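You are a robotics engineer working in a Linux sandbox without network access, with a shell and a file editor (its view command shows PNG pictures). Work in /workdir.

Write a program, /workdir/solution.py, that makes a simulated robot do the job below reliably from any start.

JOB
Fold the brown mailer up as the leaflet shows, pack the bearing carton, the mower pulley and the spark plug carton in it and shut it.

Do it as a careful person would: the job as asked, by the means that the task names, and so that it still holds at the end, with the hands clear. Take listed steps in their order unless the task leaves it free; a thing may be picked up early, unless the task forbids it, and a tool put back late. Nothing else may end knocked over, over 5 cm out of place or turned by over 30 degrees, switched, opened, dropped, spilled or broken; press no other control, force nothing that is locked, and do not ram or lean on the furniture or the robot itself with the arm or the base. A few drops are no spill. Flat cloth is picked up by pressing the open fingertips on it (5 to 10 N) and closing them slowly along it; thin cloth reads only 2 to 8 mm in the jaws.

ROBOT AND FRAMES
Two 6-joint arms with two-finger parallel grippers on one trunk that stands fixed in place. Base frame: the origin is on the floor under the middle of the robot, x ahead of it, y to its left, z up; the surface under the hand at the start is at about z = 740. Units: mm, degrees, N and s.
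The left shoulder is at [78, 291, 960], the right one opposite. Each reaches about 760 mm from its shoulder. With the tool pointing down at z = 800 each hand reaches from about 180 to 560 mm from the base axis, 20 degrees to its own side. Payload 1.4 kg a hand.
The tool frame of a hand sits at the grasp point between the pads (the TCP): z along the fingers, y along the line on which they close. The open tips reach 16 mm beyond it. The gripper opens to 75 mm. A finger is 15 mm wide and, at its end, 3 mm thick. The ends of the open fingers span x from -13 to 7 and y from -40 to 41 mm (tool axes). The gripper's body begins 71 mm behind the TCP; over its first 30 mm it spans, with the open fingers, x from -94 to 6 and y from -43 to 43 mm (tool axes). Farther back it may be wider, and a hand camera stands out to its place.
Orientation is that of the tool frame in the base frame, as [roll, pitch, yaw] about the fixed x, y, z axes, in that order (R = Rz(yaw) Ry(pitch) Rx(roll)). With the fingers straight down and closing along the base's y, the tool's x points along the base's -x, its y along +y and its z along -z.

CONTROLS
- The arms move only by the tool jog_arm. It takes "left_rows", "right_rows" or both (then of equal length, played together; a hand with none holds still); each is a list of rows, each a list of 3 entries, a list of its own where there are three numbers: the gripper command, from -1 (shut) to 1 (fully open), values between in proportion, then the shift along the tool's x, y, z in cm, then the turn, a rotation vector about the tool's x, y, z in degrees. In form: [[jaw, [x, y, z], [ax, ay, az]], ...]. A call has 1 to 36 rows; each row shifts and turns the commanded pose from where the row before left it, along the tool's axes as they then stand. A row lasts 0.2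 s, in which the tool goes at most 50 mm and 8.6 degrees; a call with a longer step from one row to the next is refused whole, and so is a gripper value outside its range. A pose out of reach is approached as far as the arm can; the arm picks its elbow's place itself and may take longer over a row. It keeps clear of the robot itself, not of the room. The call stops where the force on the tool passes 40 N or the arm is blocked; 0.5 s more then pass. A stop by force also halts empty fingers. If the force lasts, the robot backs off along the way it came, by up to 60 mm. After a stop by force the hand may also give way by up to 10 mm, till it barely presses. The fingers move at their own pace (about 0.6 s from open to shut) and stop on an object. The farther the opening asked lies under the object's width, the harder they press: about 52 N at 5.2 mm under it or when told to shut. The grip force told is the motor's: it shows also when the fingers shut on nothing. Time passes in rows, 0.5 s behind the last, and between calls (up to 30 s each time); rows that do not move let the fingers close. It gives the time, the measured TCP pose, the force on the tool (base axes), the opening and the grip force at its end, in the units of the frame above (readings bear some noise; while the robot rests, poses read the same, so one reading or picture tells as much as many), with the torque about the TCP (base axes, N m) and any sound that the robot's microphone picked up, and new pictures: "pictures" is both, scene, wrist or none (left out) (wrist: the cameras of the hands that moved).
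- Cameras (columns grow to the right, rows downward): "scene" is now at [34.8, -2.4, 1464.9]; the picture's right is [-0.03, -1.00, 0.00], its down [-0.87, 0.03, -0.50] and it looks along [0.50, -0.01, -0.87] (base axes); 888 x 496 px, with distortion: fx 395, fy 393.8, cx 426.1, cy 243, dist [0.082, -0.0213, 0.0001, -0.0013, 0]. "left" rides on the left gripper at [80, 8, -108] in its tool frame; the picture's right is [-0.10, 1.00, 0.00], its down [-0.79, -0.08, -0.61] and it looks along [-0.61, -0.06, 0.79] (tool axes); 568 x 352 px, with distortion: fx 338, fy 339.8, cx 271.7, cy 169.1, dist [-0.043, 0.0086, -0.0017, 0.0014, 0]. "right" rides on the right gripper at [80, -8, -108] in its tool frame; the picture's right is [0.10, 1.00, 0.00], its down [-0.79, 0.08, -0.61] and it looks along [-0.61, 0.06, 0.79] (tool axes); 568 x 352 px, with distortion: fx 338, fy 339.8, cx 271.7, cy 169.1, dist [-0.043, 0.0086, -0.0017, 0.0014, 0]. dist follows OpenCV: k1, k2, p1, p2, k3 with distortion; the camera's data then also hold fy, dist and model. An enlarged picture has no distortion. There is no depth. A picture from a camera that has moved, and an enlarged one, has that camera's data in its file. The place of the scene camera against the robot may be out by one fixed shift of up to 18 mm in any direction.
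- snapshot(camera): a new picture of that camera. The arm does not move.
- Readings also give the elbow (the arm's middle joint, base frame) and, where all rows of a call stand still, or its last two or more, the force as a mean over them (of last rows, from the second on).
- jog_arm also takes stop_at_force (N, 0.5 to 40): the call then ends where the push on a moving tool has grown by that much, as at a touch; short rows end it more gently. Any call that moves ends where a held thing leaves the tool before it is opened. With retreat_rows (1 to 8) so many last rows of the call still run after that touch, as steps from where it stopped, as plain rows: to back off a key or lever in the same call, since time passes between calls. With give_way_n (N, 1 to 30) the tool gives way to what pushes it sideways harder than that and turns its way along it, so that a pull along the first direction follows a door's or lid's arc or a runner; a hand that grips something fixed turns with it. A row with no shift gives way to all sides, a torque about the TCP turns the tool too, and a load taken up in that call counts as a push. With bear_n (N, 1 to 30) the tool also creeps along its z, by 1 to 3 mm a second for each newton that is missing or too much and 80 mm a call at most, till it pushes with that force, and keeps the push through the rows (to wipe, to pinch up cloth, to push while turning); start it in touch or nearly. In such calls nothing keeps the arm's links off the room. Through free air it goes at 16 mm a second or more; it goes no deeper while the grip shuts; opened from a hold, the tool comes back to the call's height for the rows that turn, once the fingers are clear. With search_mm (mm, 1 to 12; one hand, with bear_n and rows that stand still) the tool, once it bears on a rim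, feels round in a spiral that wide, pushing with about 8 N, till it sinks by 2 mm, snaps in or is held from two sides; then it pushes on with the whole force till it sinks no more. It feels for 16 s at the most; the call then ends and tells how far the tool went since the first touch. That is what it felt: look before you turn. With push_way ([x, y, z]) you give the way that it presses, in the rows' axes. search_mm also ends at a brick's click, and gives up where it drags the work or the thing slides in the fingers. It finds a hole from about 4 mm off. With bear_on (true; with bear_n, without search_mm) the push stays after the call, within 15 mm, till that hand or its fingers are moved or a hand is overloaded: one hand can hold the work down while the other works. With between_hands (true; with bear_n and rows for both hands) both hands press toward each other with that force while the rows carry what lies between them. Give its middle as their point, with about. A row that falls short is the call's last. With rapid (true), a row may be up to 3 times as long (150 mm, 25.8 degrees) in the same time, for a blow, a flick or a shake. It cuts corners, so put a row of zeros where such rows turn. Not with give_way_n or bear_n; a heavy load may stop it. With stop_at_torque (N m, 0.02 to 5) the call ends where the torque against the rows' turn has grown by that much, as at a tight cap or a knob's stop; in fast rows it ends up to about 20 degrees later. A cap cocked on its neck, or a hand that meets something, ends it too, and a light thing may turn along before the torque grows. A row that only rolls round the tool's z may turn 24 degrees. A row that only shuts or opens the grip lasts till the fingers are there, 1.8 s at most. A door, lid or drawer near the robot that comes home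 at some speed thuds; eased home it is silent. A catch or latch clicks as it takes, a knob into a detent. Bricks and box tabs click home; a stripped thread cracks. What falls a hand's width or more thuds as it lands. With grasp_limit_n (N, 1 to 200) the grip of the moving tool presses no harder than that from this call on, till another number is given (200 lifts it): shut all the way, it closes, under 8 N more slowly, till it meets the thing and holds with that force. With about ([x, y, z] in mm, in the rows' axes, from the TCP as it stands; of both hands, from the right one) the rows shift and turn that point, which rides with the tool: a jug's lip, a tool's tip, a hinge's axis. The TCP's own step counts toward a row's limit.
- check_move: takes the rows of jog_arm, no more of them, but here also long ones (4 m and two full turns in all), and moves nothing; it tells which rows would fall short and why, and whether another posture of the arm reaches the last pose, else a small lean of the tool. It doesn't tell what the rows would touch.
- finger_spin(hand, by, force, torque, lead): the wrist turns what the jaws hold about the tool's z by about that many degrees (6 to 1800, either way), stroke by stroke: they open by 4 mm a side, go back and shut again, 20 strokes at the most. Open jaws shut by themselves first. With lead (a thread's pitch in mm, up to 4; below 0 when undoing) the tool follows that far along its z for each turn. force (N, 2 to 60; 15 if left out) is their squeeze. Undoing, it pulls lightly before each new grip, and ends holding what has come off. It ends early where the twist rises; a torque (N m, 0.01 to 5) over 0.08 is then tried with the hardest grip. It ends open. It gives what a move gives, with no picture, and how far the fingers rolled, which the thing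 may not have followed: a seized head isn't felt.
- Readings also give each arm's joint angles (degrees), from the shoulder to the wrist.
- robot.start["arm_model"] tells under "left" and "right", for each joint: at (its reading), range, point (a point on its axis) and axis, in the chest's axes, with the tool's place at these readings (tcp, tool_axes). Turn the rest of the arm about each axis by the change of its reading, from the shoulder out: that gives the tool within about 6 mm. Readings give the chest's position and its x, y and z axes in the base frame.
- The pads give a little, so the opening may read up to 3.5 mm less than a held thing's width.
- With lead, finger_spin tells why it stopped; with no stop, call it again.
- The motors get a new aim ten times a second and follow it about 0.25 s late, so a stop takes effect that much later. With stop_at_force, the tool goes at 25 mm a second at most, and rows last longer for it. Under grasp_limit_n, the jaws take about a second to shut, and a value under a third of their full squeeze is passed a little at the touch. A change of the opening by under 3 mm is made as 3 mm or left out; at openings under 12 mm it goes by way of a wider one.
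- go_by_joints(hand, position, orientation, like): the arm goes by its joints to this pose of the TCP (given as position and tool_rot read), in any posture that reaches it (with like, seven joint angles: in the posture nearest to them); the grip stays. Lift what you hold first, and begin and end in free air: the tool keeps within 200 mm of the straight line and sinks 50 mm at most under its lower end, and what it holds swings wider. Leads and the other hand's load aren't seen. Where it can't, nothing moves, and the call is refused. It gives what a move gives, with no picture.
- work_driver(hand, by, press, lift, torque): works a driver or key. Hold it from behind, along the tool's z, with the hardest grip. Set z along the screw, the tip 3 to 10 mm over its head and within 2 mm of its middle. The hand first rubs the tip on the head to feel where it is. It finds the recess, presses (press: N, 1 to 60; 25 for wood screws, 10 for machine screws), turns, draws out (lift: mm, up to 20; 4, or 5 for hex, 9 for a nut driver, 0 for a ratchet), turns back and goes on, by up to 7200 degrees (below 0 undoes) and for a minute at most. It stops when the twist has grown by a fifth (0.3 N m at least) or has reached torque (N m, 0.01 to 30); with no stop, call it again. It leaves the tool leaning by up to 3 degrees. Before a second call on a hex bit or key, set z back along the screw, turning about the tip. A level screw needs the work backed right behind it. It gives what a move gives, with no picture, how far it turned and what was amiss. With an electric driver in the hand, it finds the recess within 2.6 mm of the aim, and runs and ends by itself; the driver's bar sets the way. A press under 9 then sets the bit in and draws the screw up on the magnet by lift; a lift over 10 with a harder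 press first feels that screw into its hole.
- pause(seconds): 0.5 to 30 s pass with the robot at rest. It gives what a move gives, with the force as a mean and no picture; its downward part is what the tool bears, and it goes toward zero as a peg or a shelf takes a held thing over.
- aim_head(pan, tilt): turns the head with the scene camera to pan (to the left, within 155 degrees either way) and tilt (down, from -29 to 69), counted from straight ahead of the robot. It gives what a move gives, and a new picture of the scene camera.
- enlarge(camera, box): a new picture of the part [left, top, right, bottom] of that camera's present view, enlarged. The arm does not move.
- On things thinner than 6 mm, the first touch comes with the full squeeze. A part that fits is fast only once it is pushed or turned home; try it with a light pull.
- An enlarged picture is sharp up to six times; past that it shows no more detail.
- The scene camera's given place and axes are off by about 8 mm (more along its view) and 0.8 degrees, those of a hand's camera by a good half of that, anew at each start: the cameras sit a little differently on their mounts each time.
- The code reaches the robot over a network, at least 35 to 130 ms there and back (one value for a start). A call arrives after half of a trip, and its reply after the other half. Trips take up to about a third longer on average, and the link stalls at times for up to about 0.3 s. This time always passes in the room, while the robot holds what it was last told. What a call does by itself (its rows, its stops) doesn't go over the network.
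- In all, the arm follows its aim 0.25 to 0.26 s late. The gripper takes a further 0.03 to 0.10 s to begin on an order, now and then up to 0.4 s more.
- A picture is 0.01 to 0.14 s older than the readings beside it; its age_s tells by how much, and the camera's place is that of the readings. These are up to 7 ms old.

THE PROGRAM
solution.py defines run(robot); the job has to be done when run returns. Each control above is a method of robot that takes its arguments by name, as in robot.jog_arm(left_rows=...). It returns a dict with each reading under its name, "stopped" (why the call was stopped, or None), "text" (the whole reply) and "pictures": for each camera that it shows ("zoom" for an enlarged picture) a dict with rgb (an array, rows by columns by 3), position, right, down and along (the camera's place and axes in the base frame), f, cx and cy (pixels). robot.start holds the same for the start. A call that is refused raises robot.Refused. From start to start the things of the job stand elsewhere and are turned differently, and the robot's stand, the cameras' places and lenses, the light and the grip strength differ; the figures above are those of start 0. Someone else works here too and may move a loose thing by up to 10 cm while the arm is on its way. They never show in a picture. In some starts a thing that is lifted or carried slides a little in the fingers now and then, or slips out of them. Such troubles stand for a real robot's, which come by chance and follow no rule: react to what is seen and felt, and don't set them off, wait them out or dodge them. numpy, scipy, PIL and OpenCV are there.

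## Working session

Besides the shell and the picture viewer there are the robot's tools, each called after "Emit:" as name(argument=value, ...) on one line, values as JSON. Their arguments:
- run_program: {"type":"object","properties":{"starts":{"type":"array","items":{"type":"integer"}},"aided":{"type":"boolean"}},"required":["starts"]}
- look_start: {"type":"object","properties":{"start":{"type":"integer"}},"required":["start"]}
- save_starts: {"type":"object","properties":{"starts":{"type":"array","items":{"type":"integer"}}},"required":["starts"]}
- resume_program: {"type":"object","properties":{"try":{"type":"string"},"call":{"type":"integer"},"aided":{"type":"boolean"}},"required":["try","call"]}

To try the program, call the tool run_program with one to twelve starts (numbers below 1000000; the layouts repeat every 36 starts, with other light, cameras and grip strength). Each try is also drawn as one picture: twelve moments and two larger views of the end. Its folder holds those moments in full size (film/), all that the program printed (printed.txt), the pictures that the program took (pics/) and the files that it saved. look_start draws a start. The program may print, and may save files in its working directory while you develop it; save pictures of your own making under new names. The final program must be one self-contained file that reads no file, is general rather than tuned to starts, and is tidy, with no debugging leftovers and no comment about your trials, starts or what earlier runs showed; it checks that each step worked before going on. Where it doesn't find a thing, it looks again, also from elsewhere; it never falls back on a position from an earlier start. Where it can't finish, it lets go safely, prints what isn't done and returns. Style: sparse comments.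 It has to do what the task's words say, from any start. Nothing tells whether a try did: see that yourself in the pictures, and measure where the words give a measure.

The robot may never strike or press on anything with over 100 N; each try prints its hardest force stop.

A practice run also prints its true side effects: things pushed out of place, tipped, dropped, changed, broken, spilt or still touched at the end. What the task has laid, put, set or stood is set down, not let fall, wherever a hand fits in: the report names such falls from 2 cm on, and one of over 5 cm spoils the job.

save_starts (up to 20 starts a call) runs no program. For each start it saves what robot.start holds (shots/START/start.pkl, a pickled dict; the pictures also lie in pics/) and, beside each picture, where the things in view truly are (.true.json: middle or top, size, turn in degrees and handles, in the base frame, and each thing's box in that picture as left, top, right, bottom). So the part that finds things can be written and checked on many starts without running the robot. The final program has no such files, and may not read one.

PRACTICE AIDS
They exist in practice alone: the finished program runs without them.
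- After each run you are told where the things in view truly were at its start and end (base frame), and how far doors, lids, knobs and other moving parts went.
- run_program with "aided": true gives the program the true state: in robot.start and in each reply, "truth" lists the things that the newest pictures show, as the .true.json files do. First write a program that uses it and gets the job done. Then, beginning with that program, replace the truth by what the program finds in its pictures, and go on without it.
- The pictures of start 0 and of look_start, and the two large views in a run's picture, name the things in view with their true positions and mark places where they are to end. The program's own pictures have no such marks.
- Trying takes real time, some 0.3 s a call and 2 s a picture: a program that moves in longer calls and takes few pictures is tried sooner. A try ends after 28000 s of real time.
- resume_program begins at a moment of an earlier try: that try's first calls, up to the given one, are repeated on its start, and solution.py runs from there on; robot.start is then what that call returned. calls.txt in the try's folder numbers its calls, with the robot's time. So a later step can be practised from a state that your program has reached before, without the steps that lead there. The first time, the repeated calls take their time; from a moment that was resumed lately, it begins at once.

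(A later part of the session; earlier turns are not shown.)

```bash
cd /workdir; sed -n 1,440p src/job.py
```

```text
# ---------------------------------------------------------------- poses, for the right hand in the mailer's frame

FRONT = np.array([0.0, -1, 0])
OUTWARD = np.array([1.0, 0, 0])
DOWN = np.array([0.0, 0, -1])
HOME = on_table(380, 0, -90)
SIGN = {'back': 1, 'front': -1}
SLANT = {'back': 28, 'front': 44}
WIDTH = {SPARK: 30, BEARING: 54, PULLEY: 54}
GRASP_TILT = {SPARK: 27, BEARING: 15, PULLEY: 15}
WORKTOP = np.array([[x, y, TABLE] for x in (180, 780) for y in (-570, 570)])


def leaning(lean, tilt):
    """The fingers' direction for a hand that leans outward and tilts towards the front."""
    return np.array([-sind(lean) * cosd(tilt), sind(tilt), -cosd(lean) * cosd(tilt)])


def finger(u, v, w, lean=0.0, tilt=25.0, offset=0.0, camera=FRONT):
    return tool([u, v, w], leaning(lean, tilt), camera, offset)


def astride(u, w):
    return finger(u, 7, w, 0, 29)


def edgewise(name, folds, u, v, slant, offset=0.0, w=1.5):
    """Jaws round a panel from its side, the hand turned by slant towards the lid."""
    along, camera = [-cosd(slant), -sind(slant), 0], np.array([sind(slant), -cosd(slant), 0])
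    return place(name, folds) @ tool([u, v, w], along, camera, offset)


def by_ear(wall, angle, bend, slant, offset=0.0):
    name, s = f'right {wall} ear', SIGN[wall]
    return edgewise(name, {wall: angle, name: bend}, 140, s * 104.5, s * slant, offset)


def overhand(wall, angle, bend):
    """The grip on an ear with the hand turned half round, for a wall that leans over the floor."""
    return by_ear(wall, angle, bend, 36 if wall == 'back' else 21) @ back(-4) @ about(TIP, rz(180))


def pointing(hand, track, enough=np.inf):
    """Poses that lead a fingertip along points of the base frame, and how easy they are for the arm.

    Without roll both pads touch, which holds best; that is taken if its ease is enough.
    """
    options = []
    for roll in (0, -45, 45, -75, 75):
        poses = []
        for p in track:
            out = np.array([p[0] - 60, p[1] - (300 if hand == 'left' else -300), 0])
            lean = np.interp(norm(out), [230, 420, 640, 710], [0, 15, 43, 53])
            poses.append(tool(p, out / norm(out) * sind(lean) + DOWN * cosd(lean), rz(roll) @ -out))
        options.append((poses, min(ease(hand, T) for T in poses)))
    return max(options, key=lambda option: min(option[1], enough))


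def beside(p, a, b):
    """Distance from p to the stretch from a to b."""
    return norm(p - a - (b - a) * np.clip((p - a) @ (b - a) / max(norm(b - a) ** 2, 1e-6), 0, 1))


# ---------------------------------------------------------------- the job

class Job(Arms):

    def __init__(self, robot):
        super().__init__(robot)
        self.fix, self.mounts = np.eye(4), {}
        self.M, self.folds = HOME, {}

    def at(self, hand, T):
        return self.M @ sided(hand, T)

    def pushing(self, hand, T, force, offset=0.0):
        """The command for pose T with a force (u, v, w) at the fingertips or beside them."""
        s = 1 if hand == 'right' else -1
        return loaded(hand, self.at(hand, T), self.M[:3, :3] @ np.multiply(force, [s, 1, 1]), TIP + [0, s * offset, 0])

    def both(self, poses, hands=HANDS):
        return {h: [self.at(h, T) for T in poses] for h in hands}

    def park(self, hands=HANDS, u=300, v=-40, jaws=None):
        self.travel({h: HOME @ sided(h, finger(u, v, 190, 10, 10)) for h in hands}, jaws, settle=False)

    def holding(self, hands, low=1.0, high=5.0):
        return all(low < self.width(h) < high for h in hands)

    def pinch(self, hands, grasp, jaws, reach, *creases):
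        """Slides the jaws over a panel and shuts them; grasp(k) gives the pose if it is k degrees off what was seen."""
        for k in (0, -14, 14, 0):
            T = grasp(k)
            self.approach(hands, [up(40) @ T @ back(reach + 20), T @ back(reach)], jaws, *creases)
            self.move(self.both([T], hands), mm=12)
            self.grip(hands, rows=4)
            if self.holding(hands):
                return
            self.note('missed', 'lr')  #D
            self.leave(hands, jaws, reach)
            self.look(*creases)
        raise Failed('a panel could not be gripped')

    def leave(self, hands, jaws, reach):
        self.grip(hands, jaws)
        self.move({h: self.aim(h) @ back(reach) for h in hands}, mm=15)

    def let_go(self):
        """Stops pushing, sets down what is carried, opens the hands and takes them away."""
        self.move({h: self.pose(h) for h in HANDS}, mm=10, deg=3)
        for h in HANDS:
            if self.width(h) > self.jaws[h] + 20:
                self.move({h: up(TABLE + 5 - self.tip(h)[2]) @ self.aim(h)}, mm=8, stop_at_force=15)
            self.grip([h], min(75, self.width(h) + 18), grasp_limit_n=200)
        self.move({h: [self.aim(h) @ back(60), up(80) @ self.aim(h) @ back(60)] for h in HANDS}, mm=15)
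        self.park()

    # ------------------------------------------------------------ looking

    def view(self, points, border=12):
        """An enlarged scene picture that holds the points."""
        pixels = self.wide.project(points, self.wide.pose @ self.fix)
        low = np.maximum(pixels.min(0) - border, 0)
        high = np.minimum(pixels.max(0) + border, self.wide.card.shape[::-1])
        view = View(self.call('enlarge', camera='scene', box=[*map(int, low), *map(int, high)])['pictures']['zoom'])
        view.pose = view.pose @ self.fix
        return view

    def fit(self, view, M, folds, free):
        def unpack(x):
            return M @ pose([*x[:2], 0], rz(x[2])), {**folds, **{n: folds.get(n, 0) + a for n, a in zip(free, x[3:])}}

        def draw(x):
            T, angles = unpack(x)
            return [view.project(apply(T, rims(angles)))]
        x, share = align([(view.card, view.behind)], draw, CUTS, [40, 40, 15, *free.values()])
        return *unpack(x), share

    def seek(self, view, turns, reach):
        return search(view, view.from_above(view.card - view.behind), rims(self.folds), CUTS, self.M, turns, reach)

    def look(self, *creases, held=False):
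        """Finds the mailer again and measures the creases named. Returns how far it has moved."""
        loose = [n for n in ('back', 'lid', 'tuck', 'left wing', 'right wing') if 'back' in self.folds]
        free = {**dict.fromkeys(loose, 4), **dict.fromkeys(creases, 12)}
        dots, M, folds, share = rims(self.folds), self.M, self.folds, 0.3
        for turns in [None] if held else [None, range(-30, 31, 5), range(-75, 76, 5)]:
            start = self.seek(self.view(WORKTOP), turns, 200)[0] if turns else self.M
            view = self.sight = self.view(apply(start, dots), 20)
            fits = [self.fit(view, start, self.folds, free)]
            if fits[0][2] < 0.65:
                fits.append(self.fit(view, fits[0][0], unfold(view, *fits[0][:2], free), free))
            M, folds, share = max([(M, folds, share), *fits], key=lambda fit: fit[2])
            self.seen(M, folds, share, creases)  #D
            if share > 0.55:
                break
        if share <= 0.3 and not held:
            raise Failed('the mailer was lost from sight')
        moved = np.abs(apply(M - self.M, dots)).max()
        self.M, self.folds = M, folds
        return moved

    def measure(self, name, low, high):
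        """The angle of a panel that stands in front of other card in the last picture, or None if it doesn't show."""
        angle, clear = fluted(self.sight, self.M, self.folds, name, np.arange(low, high, 0.5))
        print('  flute', name, angle, '%.2f' % clear)  #D
        if clear > 0.1:
            self.folds[name] = angle
            return angle

    def approach(self, hands, stops, jaws, *creases, settle=True, held=False):
        """Goes through poses in the mailer's frame, and again if the mailer is not where it was."""
        for _ in range(3):
            self.travel(self.both(stops, hands), jaws, settle)
            if self.look(*creases, held=held) < 8:
                return
            stops = [up(25) @ stops[-1], stops[-1]]

    def find_blank(self):
        for u, tilt in ((440, 60), (500, 66), (500, 54)):
            self.park(u=u, v=-80, jaws=75)
            self.M = HOME
            self.wide = View(self.call('aim_head', pan=0, tilt=tilt)['pictures']['scene'])
            M, score = self.seek(self.wide, range(0, 360, 5), 320)
            view = self.view(apply(M, rims({})))
            self.M, _, share = self.fit(view, M, {}, {})
            if score > 0.6 and share > 0.3:
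                return view
        raise Failed('the flat mailer was not found')

    def calibrate(self):
        """The hands look at the flat blank from several postures, which shows where they truly are."""
        for _ in range(3):
            self.fix, self.zero, self.mounts = np.eye(4), {h: np.zeros(6) for h in HANDS}, {}
            scene, shots = self.find_blank(), {h: [] for h in HANDS}
            centre = apply(self.M, [0, 50, 0])
            N = on_table(np.clip(centre[0] - 50, 360, 420), np.clip(centre[1], -70, 70), -90)
            for T in (finger(150, -40, 130, 10, 0), finger(150, 60, 65, 12, 0), finger(185, -70, 60, 42, 0),
                      finger(170, 0, 90, 58, 15), finger(120, 0, 100, 0, 27),
                      finger(130, 0, 110, 15, 5, camera=OUTWARD), finger(200, 0, 80, 30, 25, camera=OUTWARD)):
                self.travel({h: N @ sided(h, T) for h in HANDS}, settle=False)
                for h in HANDS:
                    shots[h].append((self.hand_view(h), self.angles(h), self.reading(h)))
            self.park(u=440, v=-80)
            again, _, share = self.fit(self.view(apply(self.M, rims({}))), self.M, {}, {})
            if share > 0.3 and gap(again, self.M)[0] < 2.5 and gap(again, self.M)[1] < 1:
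                self.M, self.fix, hands, share = calibrate(scene, shots, self.M)
                self.zero, self.mounts = ({h: hands[h][k] for h in HANDS} for k in (0, 1))
                print('cal %.2f' % share, *self.zero.values(), self.fix[:3, 3])  #D
                if share > 0.5:
                    return
        raise Failed('the cameras could not be matched with the hands')

    def hand_view(self, hand):
        view = View(self.call('snapshot', camera=hand)['pictures'][hand])
        if hand in self.mounts:
            view.pose = self.pose(hand) @ self.mounts[hand]
        return view

    def survey(self):
        """Finds the table's front edge, the leaflet's foot and the places that have bare table round them."""
        view = self.view(WORKTOP)
        x, y = GRID[..., 0], GRID[..., 1]
        table = view.from_above(view.table) > 0.5
        self.edge = x[(table & (np.abs(y) < 450)).sum(1) > 80].min()
        white = cv2.morphologyEx(np.uint8(view.from_above(view.pale) > 0.5), cv2.MORPH_OPEN, np.ones((3, 20)))
        self.foot = x[(white > 0) & (x > 560) & (np.abs(y) < 260)].min(initial=800)
        top = cv2.morphologyEx(np.uint8(table), cv2.MORPH_CLOSE, np.ones((25, 25)))
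        self.room = cv2.distanceTransform(top, cv2.DIST_L2, 3) * CELL

    def outlooks(self):
        """Pictures of the table: from the head with the arms in several places, then from the hands."""
        yield self.view(WORKTOP)
        for u in (440, 520):
            self.park(u=u, v=-80)
            yield self.view(WORKTOP)
        for v in (-120, 160):
            self.travel({h: HOME @ sided(h, finger(470, v, 200, 0, 0, camera=OUTWARD)) for h in HANDS}, settle=False)
            yield from map(self.hand_view, HANDS)
        self.park(u=440, v=-80)

    def find(self, name):
        for view in self.outlooks():
            T, score = spot(view, name)
            print('  spot', name[0], I(T[:2, 3]), '%.2f' % score)  #D
            if score > 0.42:
                return trace(view, name, T)[0]
        raise Failed(f'the {name} was not found')

    def eye(self, hand, name, T):
        """A thing's pose as the hand above it sees it, or None if it is no longer at T."""
        view = self.hand_view(hand)
        U, score = spot(view, name, T, 40)
        U, share = trace(view, name, U)
        print('  eye', name[0], I(U[:2, 3] - T[:2, 3]), '%.2f %.2f' % (score, share))  #D
        return U if score > 0.42 and gap(T, U)[0] < 30 else None

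    # ------------------------------------------------------------ making room

    def slide(self, tracks, force, enough=np.inf):
        """Presses closed fingertips on what lies under the first points and draws it along the rest."""
        poses = {h: pointing(h, track, enough)[0] for h, track in tracks.items()}
        self.travel({h: [up(70) @ P[0], up(16) @ P[0]] for h, P in poses.items()}, 0)
        pulls = {h: force * (DOWN + capped(track[-1] - track[-2], 0.33)) for h, track in tracks.items()}
        self.play({h: [(T, 0) for T in [up(8) @ P[0], P[0]] + [loaded(h, P[0], DOWN * force * k) for k in (0.3, 0.6, 1, 1, 1)]
                       + [loaded(h, T, force * (DOWN + capped(way, 0.33))) for T, way in zip(P[1:], np.diff(tracks[h], axis=0))]]
                   for h, P in poses.items()})
        lags = {h: pose(capped((track[-1] - self.tip(h)) * [1, 1, 0], 20)) for h, track in tracks.items()}
        self.move({h: lags[h] @ loaded(h, P[-1], pulls[h]) for h, P in poses.items()}, mm=8)
        self.move({h: [self.pose(h), up(70) @ self.pose(h)] for h in poses}, mm=15, deg=4)

    def aside(self, name, things):
        """Draws a thing to a free place at the side, out of the hands' way."""
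        T, others = things[name], [U[:3, 3] for n, U in things.items() if n != name]
        hand, side = HANDS[int(T[1, 3] < 0)], np.sign(T[1, 3])
        above = pointing(hand, [T[:3, 3] + [0, 0, 17]], 2)[0][0] @ back(80)
        self.travel({hand: [up(60) @ above, above]}, 0, settle=False)
        T = self.eye(hand, name, T)
        if T is None:
            return
        start = T[:3, 3] + [0, 0, 17]
        spots = [np.array([x, y * side, start[2]]) for x in range(290, 560, 20) for y in range(400, 520, 10)]

        def cost(p):
            room = self.room[tuple(np.int32((p[:2] - GRID[0, 0]) / CELL))]
            crowd = sum(max(0, 125 - norm(q - p)) + max(0, 80 - beside(q, start, p)) for q in others)
            return norm(p - start) + 8 * max(0, 465 - abs(p[1])) + 30 * max(0, 62 - room) + 15 * crowd
        goal = min(spots, key=cost)
        start -= capped(goal - start, 4)
        self.slide({hand: start + np.linspace(0, 1, int(norm(goal - start) / 12) + 3)[:, None] ** 1.4 * (goal - start)}, 6, 2)

    def clear_table(self):
        self.survey()
        for _ in range(16):
            things = {name: self.find(name) for name in SHAPES}
            print('  things', *[I(T[:2, 3]) for T in things.values()])  #D
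            near = [n for n, T in things.items() if abs(T[1, 3]) < 425 or not 260 < T[0, 3] < 590]
            if not near:
                return
            self.aside(max(near, key=lambda n: abs(things[n][1, 3])), things)
            self.park(u=440, v=-80)
        raise Failed('no room could be made round the mailer')

    def drag(self, goal):
        """Two fingertips draw the mailer towards the goal, clear of the leaflet."""
        dots, lying = rims(self.folds), not self.folds
        limit = max(self.foot - 12, apply(self.M, dots)[:, 0].max())
        points = [(215, 0), (215, 40), (215, -40), (142, 40), (142, -40)]
        points += [(140, 98), (140, -98), (70, -100), (122, 208), (62, 295)] if lying else []
        points = np.array([[s * u, v, 3] for u, v in points for s in (1, -1)])
        middle, turn = np.array([0, 60, 0]), wrap(yaw_of(goal) - yaw_of(self.M))
        for most in (50, 35, 20, 8):
            step = np.clip(turn, -most, most)
            shift = apply(goal - self.M, middle)
            poses = []
            for t in np.linspace(0, 1, int(max(norm(shift) / 12, abs(step) / 3)) + 2):
                T = pose(t * shift) @ self.M @ about(middle, rz(t * step))
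                poses.append(pose([min(0, limit - apply(T, dots)[:, 0].max()), 0, 0]) @ T)
            tracks = np.array([apply(T, points) for T in poses]).swapaxes(0, 1)
            tracks = [t for t in tracks if t[:, 0].min() > self.edge + 15]
            reached = [[t for t in tracks if pointing(h, t[[0, len(t) // 2, -1]])[1] > 5] for h in HANDS]
            pairs = [((a - b)[:, 1].min() - 0.3 * np.abs(a + b)[:, 1].max(), a, b) for a in reached[0] for b in reached[1]]
            width, left, right = max(pairs, key=lambda pair: pair[0], default=(0, 0, 0))
            if width > 200 - 2 * (50 - most):
                return self.slide({'left': left, 'right': right}, 8)
        raise Failed('the mailer cannot be reached')

    def bring(self, x, *creases):
        """Brings the mailer in front of the robot, its lid to the far side."""
        goal = on_table(x, 0, -90)
        for _ in range(10):
            self.look(*creases)
            if abs(self.M[0, 3] - x) < 12 and abs(self.M[1, 3]) < 20 and gap(self.M, goal)[1] < 3.5:
                return
            self.drag(goal)
        raise Failed('the mailer could not be turned')

    # ------------------------------------------------------------ front and back walls

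    def hold_side(self, hand):
        """One fingertip pins the flat side panel to the table."""
        self.travel(self.both([finger(215, 0, 90, 30, 15), finger(215, 0, 18, 30, 15)], [hand]), 0, settle=False)
        self.move({hand: self.pushing(hand, finger(215, 0, 3, 30, 15), 10 * DOWN)}, mm=9, deg=3)

    def free_side(self, hand):
        self.move(self.both([finger(215, 0, 3, 30, 15), finger(215, 0, 70, 30, 15)], [hand]), mm=18, deg=4)

    def lift_ear(self, hand, wall):
        """One fingertip is planted on the wall; the other squeezes the ear's edge and rolls it up till it keeps a set."""
        s, name = SIGN[wall], f'{hand} {wall} ear'

        def span(a, w=3.0, jaws=75):
            return finger(98.5, s * 97, w, -1.5 - a, np.interp(a, [15, 45], [8, 28]), jaws / 2)

        def rolled(a, force=21):
            return self.pushing(hand, span(a, jaws=69), force * DOWN, 34.5)
        for a in (-6.5, -8, -5, -7, -9.5, -6):
            self.approach([hand], [up(85) @ span(0), span(a, 25)], 75)
            self.move({hand: [self.at(hand, span(a, 4)), rolled(a, 10), rolled(a)]}, mm=7)
            self.grip([hand], grasp_limit_n=7)
            self.note('squeeze', hand[0])  #D
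            if self.holding([hand], 48, 74):
                a = 36
                self.move({hand: [rolled(x) for x in (*range(-4, 47, 3), 41, a)]})
                self.note('rolled', hand[0])  #D
            self.folds[name] = 20 * self.holding([hand], 45, 70)
            if self.folds[name]:
                self.grip([hand], 75)
            self.move(self.both([span(a), span(a, 35), span(0, 95)], [hand]), mm=14)
            self.travel(self.both([finger(230, s * 60, 130, 15, 8)], [hand]), 75, settle=False, grasp_limit_n=200)
            self.look(name)
            if self.folds[name] > 10:
                return
        raise Failed(f'the {name} could not be lifted')

    def take_ears(self, wall):
        """Both hands get under the ears of a flat wall, pinch them, raise it halfway and turn to a better grip."""
        s, ears, first = SIGN[wall], [f'{h} {wall} ear' for h in HANDS], 8 if wall == 'back' else 25

        def scoop(u, w):
            return finger(u, s * 104, w, 40, 0, -37.5)
        for hand, name in zip(HANDS, ears):
            if self.folds.get(name, 0) <= 10:
                self.lift_ear(hand, wall)
        self.approach(HANDS, [scoop(195, 70), scoop(190, 25)], 75, *ears)
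        self.move(self.both([scoop(185, 4), scoop(152, 4), by_ear(wall, 0, 40, first, -37.5)]), mm=8)
        self.play({h: [(self.at(h, by_ear(wall, 0, 40, first, -k / 2)), k) for k in (64, 52, 41, 30, 20, 11, 0, 0, 0, 0)]
                   for h in HANDS})
        self.note('pinch', 'lr')  #D
        if not self.holding(HANDS):
            return
        self.move(self.both([by_ear(wall, a, 40, first) for a in np.linspace(5, 42, 9)]))
        for h in HANDS:
            self.grip([h], 11)
            self.move(self.both([by_ear(wall, 42, 40, f) for f in np.linspace(first, SLANT[wall], 6)], [h]))
            self.grip([h], rows=4)
        self.folds[wall] = 42
        self.note('regrip', 'lr')  #D

    def turn_wall(self, wall):
        """The hands fold a wall over by its ears, as far as their wrists go, and press its crease on the table."""
        def raised(hand, a):
            bend = np.interp(a, [45, 70, 90, 110, 128], [40, 22, 2, -6, -12])
            T = up(np.interp(a, [45, 70, 100, 120], [0, 12, 12, 0])) @ by_ear(wall, a, bend, SLANT[wall])
            return self.pushing(hand, T, np.interp(a, [110, 128], [0, 5]) * DOWN)
        self.move({h: [raised(h, a) for a in np.linspace(self.folds[wall], 85, 10)] for h in HANDS})
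        self.M = on_table(365 if wall == 'back' else 430, 0, -90)
        self.move({h: raised(h, 85) for h in HANDS}, mm=15)
        self.move({h: [raised(h, a) for a in np.linspace(90, 128, 10)] for h in HANDS})
        self.folds.update({wall: 126, **{f'{h} {wall} ear': -10 for h in HANDS}})
        self.note('over', 'lr')  #D
        ends = []
        for h, u in zip(HANDS, (-105, 105)):
            panel = self.pose(h) @ inv(sided(h, by_ear(wall, 128, -12, SLANT[wall]))) @ place(wall, {wall: 128})
            p, way = apply(panel, [u, SIGN[wall] * 66.5, 1.5]), panel[:3, 1]
            ends.append(p + way * (TABLE + 1.5 - p[2]) / way[2])
        x, y, _ = ends[1] - ends[0]
        self.M = on_table(*np.mean(ends, 0)[:2], np.degrees(np.arctan2(y, x))) @ pose([0, -SIGN[wall] * 66.5, 0])
        self.note('felt', 'lr')  #D

    def change_grip(self, hand, wall):
        """One hand takes its ear anew, turned half round, while the other holds the wall. Returns whether both hold."""
        self.move({hand: self.pose(hand)}, mm=10, deg=3)
        self.leave([hand], 24, 55)
        self.travel({hand: pose(self.M[:3, 0] * (-25 if hand == 'left' else 25)) @ up(70) @ self.aim(hand)}, settle=False)
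        for k in (0, 14, -14):
            T = overhand(wall, 128, k - 22)
            self.travel(self.both([up(50) @ T @ back(75), T @ back(48)], [hand]), 56)
            self.note('by', hand[0])  #D
            self.move(self.both([T], [hand]), mm=12)
            self.grip([hand], rows=4)
            self.note('flipped', 'lr')  #D
            if self.holding([hand]):
                self.move({hand: self.pushing(hand, overhand(wall, 128, -22), 4 * DOWN)}, mm=8, deg=3)
                break
            self.leave([hand], 56, 48)
        return self.holding(HANDS)
```

```bash
cd /workdir; sed -n 440,871p src/job.py
```

```text
    def press_wall(self, wall):
        """Folds the wall so far that it will stay upright, and sets the mailer where its ears are turned in."""
        def bent(hand, a, force):
            return self.pushing(hand, overhand(wall, a, np.interp(a, [128, 150], [-24, -35])), force * DOWN)
        self.move({h: [bent(h, a, np.interp(a, [128, 156], [4, 10])) for a in np.linspace(130, 156, 10)] for h in HANDS})
        self.wait(5)
        self.note('flat', 'lr')  #D
        held = self.holding(HANDS, high=7)
        self.move({h: [bent(h, a, np.interp(a, [128, 156], [1, 8])) for a in np.linspace(152, 128, 8)] for h in HANDS})
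        self.M = on_table(455 if wall == 'back' else 445, 0, -90)
        self.move({h: [bent(h, 128, 1), bent(h, 121, 1)] for h in HANDS}, mm=12, deg=3)
        self.note('eased', 'lr')  #D
        self.leave(HANDS, 56, 55)
        self.move({h: up(60) @ self.aim(h) for h in HANDS})
        self.folds.update({wall: 90, **{f'{h} {wall} ear': -12 for h in HANDS}})
        self.note('up')  #D
        return held

    def fold_wall(self, wall):
        """Takes a wall from where it is to where it stands upright by itself."""
        ears = [f'{h} {wall} ear' for h in HANDS]
        for _ in range(4):
            self.park(jaws=75)
            if self.folds.get(wall, 0) < 30:
                self.take_ears(wall)
            else:
                self.pinch(HANDS, lambda k: by_ear(wall, self.folds[wall], k, SLANT[wall]), 50, 45)
            if self.holding(HANDS):
                self.turn_wall(wall)
            if not (self.holding(HANDS) and all(self.change_grip(h, wall) for h in HANDS)):
                self.let_go()
            elif self.press_wall(wall) and self.wall_angle(wall) > (70 if wall == 'back' else 82):
                return
            self.look(wall, *ears)
            self.wall_angle(wall)
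        raise Failed(f'the {wall} wall does not stay up')

    def turn_ear(self, hand, wall):
        """Pinches an ear and folds it far enough for it to stay square to its wall."""
        s, slant, u, most = (1, 32, 155, 147) if wall == 'back' else (-1, -106, 149, 152)

        def ear(a):
            return edgewise(f'right {wall} ear', {wall: 91, f'right {wall} ear': a}, u, s * 104, slant)
        for start in (-5 if s > 0 else 6, 45, 20):
            self.hold_side(other(hand))
            self.pinch([hand], lambda k: ear(start + k), 42 if s > 0 else 60, 45, 'back')
            self.note('ear', hand[0])  #D
            self.move(self.both([ear(a) for a in np.linspace(start, most, 24)], [hand]))
            self.note('turned', hand[0])  #D
            self.wait(15)
            turned = self.holding([hand])
            self.move(self.both([ear(a) for a in np.linspace(most, 88, 11)], [hand]))
            self.grip([hand], 24)
            self.move(self.both([ear(88) @ back(55), up(40) @ ear(88) @ back(55)], [hand]), mm=15)
            self.free_side(other(hand))
            self.note('in')  #D
            if turned:
                return self.folds.update({wall: 90, f'{hand} {wall} ear': 86})
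        raise Failed(f'the {hand} {wall} ear does not stay in')

    def fold_back(self):
        self.bring(min(360, self.foot - 335))
        self.note('square')  #D
        self.fold_wall('back')

    def fold_front(self):
        self.fold_wall('front')

    def turn_back_ears(self):
        self.bring(455, 'back')
        self.note('far')  #D
        for hand in HANDS:
            self.turn_ear(hand, 'back')

    def turn_front_ears(self):
        for hand in HANDS:
            self.turn_ear(hand, 'front')
        self.park()

    # ------------------------------------------------------------ side walls

    def wall_angle(self, wall):
        self.look(*{'back'} & set(self.folds), held=True)
        if wall == 'front':
            self.measure('front', 30, 105)
        return self.folds.get(wall, 0)

    def tilt_wall(self, hand, wall, goal):
        """Pinches an ear from above and tilts its wall till the picture shows the angle wanted."""
        s = SIGN[wall]

        def ear(a):
            return about([0, s * 66.5, 1.5], rx(s * (a - 90))) @ finger(106, s * 22, 42, 0, 30 + 6 * s)
        angle = self.wall_angle(wall)
        self.pinch([hand], lambda k: ear(angle + k / 2), 40, 45)
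        for _ in range(5):
            miss = goal - self.wall_angle(wall)
            self.note('tilt', hand[0])  #D
            if abs(miss) < 1.2:
                break
            angle = np.clip(angle + miss, goal - 12, goal + 12)
            self.move(self.both([ear(angle)], [hand]), mm=6, deg=3)

    def hold_box(self, hand):
        """Pinches what stands at one side, two ears or a finished wall, and presses it down. Returns the hand's pose."""
        self.approach([hand], [astride(110, 125), astride(110, 82)], 50)
        self.move(self.both([astride(110, 23)], [hand]), mm=12)
        self.play({hand: [(self.at(hand, astride(u, 23)), k) for u, k in np.linspace((110, 50), (105, 12), 5)]})
        self.grip([hand], rows=4)
        self.note('astride', hand[0])  #D
        return astride(105, self.tip(hand)[2] - TABLE)

    def carry_box(self, hand, held, goal):
        self.move({hand: [up(4) @ self.at(hand, held), up(4) @ goal @ sided(hand, held)]}, mm=12, deg=4)
        self.M = goal
        self.move({hand: self.at(hand, held)})

    def free_box(self, hand, held):
        self.move({hand: self.at(hand, held)}, mm=10, deg=3)
        self.grip([hand], 32)
        self.move(self.both([astride(105, 115)], [hand]), mm=20)

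    def roll_side(self, hand, held):
        """Raises a side, rolls its inner wall over the ears and squeezes it to the outer one."""
        holder = other(hand)

        def upper(u, w, k, force):
            return self.pushing(hand, finger(u, -5, w, 58, 27, k / 2), force, k / 2), k

        def raising(a, r, k):
            return upper(108.2 + r * cosd(a) + 3 * sind(a), 1.5 + r * sind(a) - 3 * cosd(a), k, [-2.3 * sind(a), 0, 2.3 * cosd(a)])

        def bending(a, r, force):
            return upper(108.2 - r * sind(a) + 2 * cosd(a), 68.6 + r * cosd(a) + 2 * sind(a), 68,
                         [-force * cosd(a), 0, -force * sind(a)])

        def clasping(w, lean, k, down, inward):
            return self.pushing(hand, finger(111, -3, w, lean, 27, -k / 2), [-inward, 0, -down], -k / 2), k
        self.approach([hand], [finger(285, -5, 70, 45), finger(275, -5, 13, 52)], 0, settle=False, held=True)
        self.move({holder: self.at(holder, about([108, 0, 0], ry(9)) @ held)}, mm=6, deg=2)
        self.move(self.both([finger(228, -5, 12, 58)], [hand]), mm=12)
        self.note('under', 'lr')  #D
        T = self.at(holder, held)
        self.move({holder: [T, loaded(holder, T, 13 * DOWN, apply(inv(T), self.at(holder, pose([45, 0, 0]))[:3, 3]))]}, mm=6, deg=2)
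        self.note('press', 'lr')  #D
        self.play({hand: [raising(a, 122, 0) for a in np.linspace(6, 45, 11)]
                   + [raising(*x) for x in np.linspace((48, 122, 6), (90, 118, 68), 12)]})
        self.folds.update({hand + ' outer': 87, hand + ' top': 7, hand + ' inner': 6})
        self.look(held=True)
        self.note('90', hand[0])  #D
        self.play({hand: [bending(*x) for x in [(0, 50, 3.5), (0, 50, 5), *np.linspace((4, 50, 6), (43, 48, 6), 9)]]})
        self.folds.update({hand + ' outer': 90, hand + ' top': 40, hand + ' inner': 13})
        self.note('top', hand[0])  #D
        keys = np.array([(46, 58, 68, 4, 6), (48, 28, 56, 6, 6), (46, 0, 44, 6, 6), (27, 0, 42, 5, 4), (21, 0, 34, 2, 3)])
        for a, b in zip(keys, keys[1:]):
            self.look(held=True)
            self.folds.update({hand + ' top': 90, hand + ' inner': 40})
            self.play({hand: [clasping(*x) for x in np.linspace(a, b, 10)]})
            self.note('roll', hand[0])  #D
        # The tabs drag on the floor; the inner finger has to rise as it shuts, or they jam.
        for first, lean in ((34, 4), (22, 8), (22, 12), (22, 12)):
            self.play({hand: [clasping(*x) for x in np.linspace((21, 0, first, 2, 2), (25, lean, 6, -1, 0), 10)]})
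            self.note('squeezed', hand[0])  #D
            if self.width(hand) < 11.5:
                break
            self.grip([hand], 22)
        self.play({hand: [clasping(23, 0, 6, 1, 0)]})

    def iron_side(self, hand):
        """With a light squeeze on the double wall the pads slide down it and draw its tabs into the floor."""
        self.grip([hand], grasp_limit_n=10)
        self.note('shut', hand[0])  #D
        self.move({hand: self.pushing(hand, finger(105, -3, 8, 0, 27), 17 * DOWN)}, mm=7)
        self.note('ironed', hand[0])  #D
        self.move({hand: self.pose(hand)}, mm=12)
        self.grip([hand], 30, grasp_limit_n=200)
        self.move(self.both([finger(104, -3, 20, 0, 27), finger(104, -3, 95, 0, 27)], [hand]), mm=15)
        self.note('open', hand[0])  #D

    def latch_side(self, hand, force):
        """Presses the top of the double wall till its tabs click into the floor."""
        def top(w):
            return finger(103.5, -8, w, 0, 20)
        self.folds.update({hand + ' outer': 90, hand + ' top': 85, hand + ' inner': 95})
        self.look(held=True)
        self.approach([hand], [top(88)], 0, held=True)
        self.move({hand: [self.at(hand, top(68)), self.pushing(hand, top(70), [0, 0.2 * force, -force])]}, mm=6)
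        self.note('apex', hand[0])  #D
        self.move(self.both([top(70), top(115)], [hand]), mm=15)

    def close_side(self, hand, held):
        before = self.clicks
        self.roll_side(hand, held)
        for force in (14, 18, 22):
            self.iron_side(hand)
            self.latch_side(hand, force)
            if self.clicks >= before + 2:
                self.park([hand])
                return self.free_box(other(hand), held)
            self.travel(self.both([finger(100, -3, 95, 0, 27)], [hand]), 60)
            self.move(self.both([finger(100, -3, 36, 0, 27)], [hand]), mm=12)
            self.play({hand: [(self.at(hand, finger(u, -3, 36, 0, 27)), k) for u, k in np.linspace((100, 60), (105, 14), 8)]})
        raise Failed(f'the {hand} wall did not click home')

    def fold_right(self):
        """The walls are set nearly upright and held so by their left ears while the right side is rolled in."""
        self.bring(405, 'back')
        for kept, loose in (('back', 'front'), ('front', 'back')):
            self.tilt_wall('right', kept, 88)
            self.tilt_wall('left', loose, 86.5)
            self.leave(['left'], 30, 60)
            if loose == 'back' or self.wall_angle(loose) > 83:
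                break
            self.leave(['right'], 30, 60)
        held = self.hold_box('left')
        self.move({'right': self.pose('right')})
        self.leave(['right'], 30, 70)
        self.park(['right'])
        self.note('held', 'l')  #D
        self.close_side('right', held)

    def fold_left(self):
        self.look()
        held = self.hold_box('right')
        self.carry_box('right', held, on_table(390, 0, -90))
        self.close_side('left', held)
        self.latch_side('right', 16)
        self.park()

    # ------------------------------------------------------------ packing

    def gripping(self, name, hand):
        return self.holding([hand], WIDTH[name] - 7, WIDTH[name] + 4)

    def pick(self, name, hand, T):
        """Takes a thing from the table. Returns whether the hand has it."""
        def grasp(T, turn, z):
            way = rz(turn)[:, 0]
            return tool([*T[:2, 3], TABLE + z], way * sind(GRASP_TILT[name]) + DOWN * cosd(GRASP_TILT[name]), -way)

        def best(T, turns):
            return max(turns, key=lambda a: min(25, *(ease(hand, grasp(T, a, z)) for z in (5, 70))) - abs(wrap(a)) / 10)
        turn = best(T, yaw_of(T) + np.arange(0, 360, ALIKE[name]))
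        self.travel({hand: [grasp(T, turn, 130), grasp(T, turn, 15) @ back(70)]}, min(75, WIDTH[name] + 30))
        T = self.eye(hand, name, T)
        if T is None:
            return False
        turn += wrap((yaw_of(T) - turn) * 360 / ALIKE[name]) * ALIKE[name] / 360
        self.move({hand: grasp(T, turn, 35)}, mm=15)
        self.move({hand: grasp(T, turn, 5)}, mm=8)
        self.grip([hand], rows=6, grasp_limit_n=12)
        self.note('got', hand[0])  #D
        self.move({hand: grasp(T, turn, 30)}, mm=12)
        return self.gripping(name, hand)

    def put(self, name, hand):
        """Sets the spark plug carton in the middle and slides the others up to it. Returns whether it got there."""
        def over(u, w, v=4):
            return finger(u, v - 7, w, 0, 27) if name == SPARK else finger(u, v, w, 15, 9, camera=OUTWARD)
        first, last = (0, 0) if name == SPARK else (58, 46)
        self.travel(self.both([over(230, 35, -25)], [hand]), settle=False)
        if not self.gripping(name, hand):
            return False
        self.look()
        self.travel(self.both([over(185, 100, -25), over(first, 100, -25), over(first, 90)], [hand]))
        self.note('over', hand[0])  #D
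        if not self.gripping(name, hand):
            return False
        self.look(held=True)
        self.move(self.both([over(first, 25)], [hand]), mm=15)
        self.move(self.both([over(first, 8), over(last, 7)], [hand]), mm=6)
        self.note('down', hand[0])  #D
        self.grip([hand], WIDTH[name] + 8)
        self.move(self.both([over(last, 90), over(last, 110, -25)], [hand]), mm=20)
        return True

    def pack_one(self, name):
        for _ in range(6):
            T = self.find(name)
            hand, (u, v, _) = HANDS[int(T[1, 3] < 0)], apply(inv(self.M), T[:3, 3])
            if abs(u) < 90 and abs(v) < 60:
                return
            done = self.pick(name, hand, T) and self.put(name, hand)
            self.grip([hand], 75, 1, grasp_limit_n=200)
            self.travel({hand: up(max(0, TABLE + 110 - self.tip(hand)[2])) @ self.aim(hand)}, settle=False)
            self.park([hand])
            self.where()  #D
            if done:
                return
        raise Failed(f'the {name} could not be packed')

    def pack(self):
        for name in SHAPES:
            self.pack_one(name)

    # ------------------------------------------------------------ the lid

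    def fold_flap(self):
        """The left hand holds the lid while the right one creases the flap, lightly, so that it will grip the front wall."""
        self.look('lid')
        wall = self.folds['back']

        def lid(a):
            return edgewise('lid', {'back': wall, 'lid': a}, 84, 178, 14)

        def flap(a):
            return edgewise('tuck', {**self.folds, 'tuck': a}, 40, 283, 42)
        self.pinch(['left'], lambda k: lid(self.folds['lid'] + k / 2), 30, 80, 'lid')
        self.note('lid', 'l')  #D
        self.move({'left': self.pushing('left', lid(-8), 3 * DOWN)}, deg=3)
        self.folds['lid'] = -8
        self.look('lid', 'tuck')
        self.pinch(['right'], lambda k: flap(self.folds['tuck'] + k), 44, 62, 'tuck')
        self.note('flap', 'lr')  #D
        self.move(self.both([flap(a) for a in np.linspace(6, 104, 13)], ['right']))
        self.note('turned', 'lr')  #D
        self.wait(5)
        self.move(self.both([flap(a) for a in np.linspace(96, 54, 6)], ['right']))
        self.leave(['right'], 30, 70)
        self.park(['right'])
        self.move(self.both([lid(2)], ['left']), deg=3)
        self.leave(['left'], 30, 85)
        self.folds.update(lid=0, tuck=53)

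    def crease_wings(self):
        self.look('lid', 'tuck')

        def wing(a):
            return edgewise('right wing', {**self.folds, 'right wing': a}, 122, 195, 14)
        self.pinch(HANDS, lambda k: wing(k - 3), 40, 45, 'lid')
        self.note('wings', 'lr')  #D
        self.move(self.both([wing(a) for a in np.linspace(6, 98, 13)]))
        self.note('turned', 'lr')  #D
        self.wait(10)
        self.move(self.both([wing(a) for a in np.linspace(90, 54, 6)]))
        self.leave(HANDS, 26, 50)
        self.folds.update({h + ' wing': 53 for h in HANDS})

    def forking(self, hand, a, push=0.0, lid=None, down=0.0, clear=0.0):
        """Command and opening for one finger on a wing at angle a and the other behind the lid."""
        front = 3 + 35 * sind(a)
        jaws = np.interp(a, [120, 145], [58, front + 2])
        folds = self.folds if lid is None else {**self.folds, 'lid': lid}
        T = edgewise('lid', folds, 97 + 35 * cosd(a), 200, 14, w=front - jaws / 2) @ back(clear)
        return self.pushing(hand, T, [-push, 0, -down]), jaws

    def squeeze_wings(self):
        """Folds both wings flat against the lid, so that they stay square to it; the left hand keeps its hold."""
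        self.look('lid', 'left wing', 'right wing')
        start = min(self.folds[h + ' wing'] for h in HANDS)
        angles = [*np.linspace(start, 120, 12), *np.linspace(124, 175, 12)]
        self.travel({h: self.forking(h, start, clear=40)[0] for h in HANDS}, 58)
        self.note('beside', 'lr')  #D
        self.play({h: self.line(h, self.forking(h, start, 2)[0], None, 8)
                   + [self.forking(h, a, np.interp(a, [start, 95, 135, 170], [2, 7.5, 7.5, 0])) for a in angles]
                   for h in HANDS})
        self.grip(HANDS)
        self.note('squeezed', 'lr')  #D
        self.move({h: [self.forking(h, 175, 0, a, 2.5)[0] for a in np.linspace(self.folds['lid'], 36, 8)] for h in HANDS})
        self.folds.update({'lid': 36, 'left wing': 175, 'right wing': 102})
        self.wait(6)
        self.play({'right': [self.forking('right', a) for a in np.linspace(170, 90, 10)]})
        self.move({'right': [self.forking('right', 90, clear=45)[0], up(60) @ self.forking('right', 90, clear=60)[0]]}, mm=15)
        self.note('free', 'l')  #D

    def tuck_in(self):
        """The left hand lowers the lid while a finger of the right one bends the flap in behind the front wall."""
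        self.look('lid', 'tuck')
        folds, held, hinge = dict(self.folds), self.pose('left'), apply(self.M @ place('back', self.folds), [0, 133.2, 1.5])

        def step(lid, a, force, clear=0.0):
            flap = self.M @ place('tuck', {**folds, 'lid': lid, 'tuck': a})
            point, push = apply(flap, [10, 303, 0]), flap[:3, 2] * force
            T = tool(point, self.M[:3, :3] @ [-0.3, 0.42, -0.9], self.M[:3, 0], 37.5) @ back(clear)
            U = about(hinge, rotv(self.M[:3, 0] * (lid - folds['lid']))) @ held
            return {'right': (loaded('right', T, push, TIP + [0, 37.5, 0]), 75),
                    'left': (loaded('left', U, 3 * DOWN - push * [1, 1, 0.8], apply(inv(U), point)), 0)}

        def go(steps):
            self.play({h: [s[h] for s in steps] for h in HANDS})
        start = folds['tuck']
        self.move({'left': [step(a, start, 0)['left'][0] for a in np.linspace(folds['lid'], 52, 6)]})
        self.travel({'right': [up(50) @ step(54, start, 0, 45)['right'][0], step(54, start, 0, 25)['right'][0]]}, 75)
        self.note('ridge', 'lr')  #D
        go([step(54, start, 0, d) for d in (16, 8, 0)]
           + [step(54, a, np.interp(a, [start, 95], [1, 9])) for a in np.linspace(start, 110, 15)])
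        self.note('bent', 'lr')  #D
        go([step(a, 110, 9) for a in np.linspace(54, 69, 10)])
        self.note('lowered', 'lr')  #D
        go([step(69, 110, f) for f in (7, 5, 3, 1, 0)] + [step(69, 85, 0), step(69, 85, 0, 50)])
        self.folds.update(lid=69, tuck=100)
        self.note('in', 'lr')  #D

    def on_lid(self, hand, a, r, force, clear=0.0):
        """The command for a fingertip that presses on the lid at angle a, at r from its crease."""
        T = finger(*apply(place('lid', {**self.folds, 'lid': a}), [35, 133.2 + r, 0]), 20, 5) @ back(clear)
        return self.pushing(hand, T, force * DOWN)

    def hand_over(self):
        """The right hand pins lid and box near the crease while the left one slips out from under its wing."""
        self.travel(self.both([finger(260, 0, 170, 20, 5)], ['right']), 0, settle=False)
        self.look('lid', held=True)
        start = self.folds['lid']
        self.travel({'right': [self.on_lid('right', start, 50, 0, d) for d in (70, 20)]}, 0)
        self.move({'right': [self.on_lid('right', start, 50, f) for f in (0, 5, 10)]}, mm=7)
        self.note('on', 'lr')  #D
        held = self.pose('left')
        self.play({'left': [(held @ back(d), 16) for d in (0, 0, 0, *range(5, 90, 7))]})
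        self.note('out', 'lr')  #D
        self.move({'right': self.on_lid('right', 82, 50, 12)}, mm=5)
        self.folds.update({'lid': 88, 'left wing': 100})
        self.note('held', 'r')  #D

    def press_lid(self, force=15):
        self.look('lid', held=True)
        start = self.folds['lid']
        self.travel({'left': [up(90) @ self.aim('left')] + [self.on_lid('left', start, 108, 0, d) for d in (70, 20)]}, 0)
        self.move({'left': [self.on_lid('left', start, 108, 0), self.on_lid('left', 90, 108, force)]}, mm=6)
        self.note('pressed', 'lr')  #D
        self.move({h: [self.pose(h), up(70) @ self.pose(h)] for h in HANDS}, mm=10)
        self.park()
        self.folds.update({'lid': 90, 'tuck': 90, 'left wing': 90, 'right wing': 90})

    def shut_lid(self):
        self.squeeze_wings()
        self.tuck_in()
        self.hand_over()
        self.press_lid()
        self.look('lid')
        if self.folds['lid'] < 82:
            raise Failed('the lid sprang open')
```

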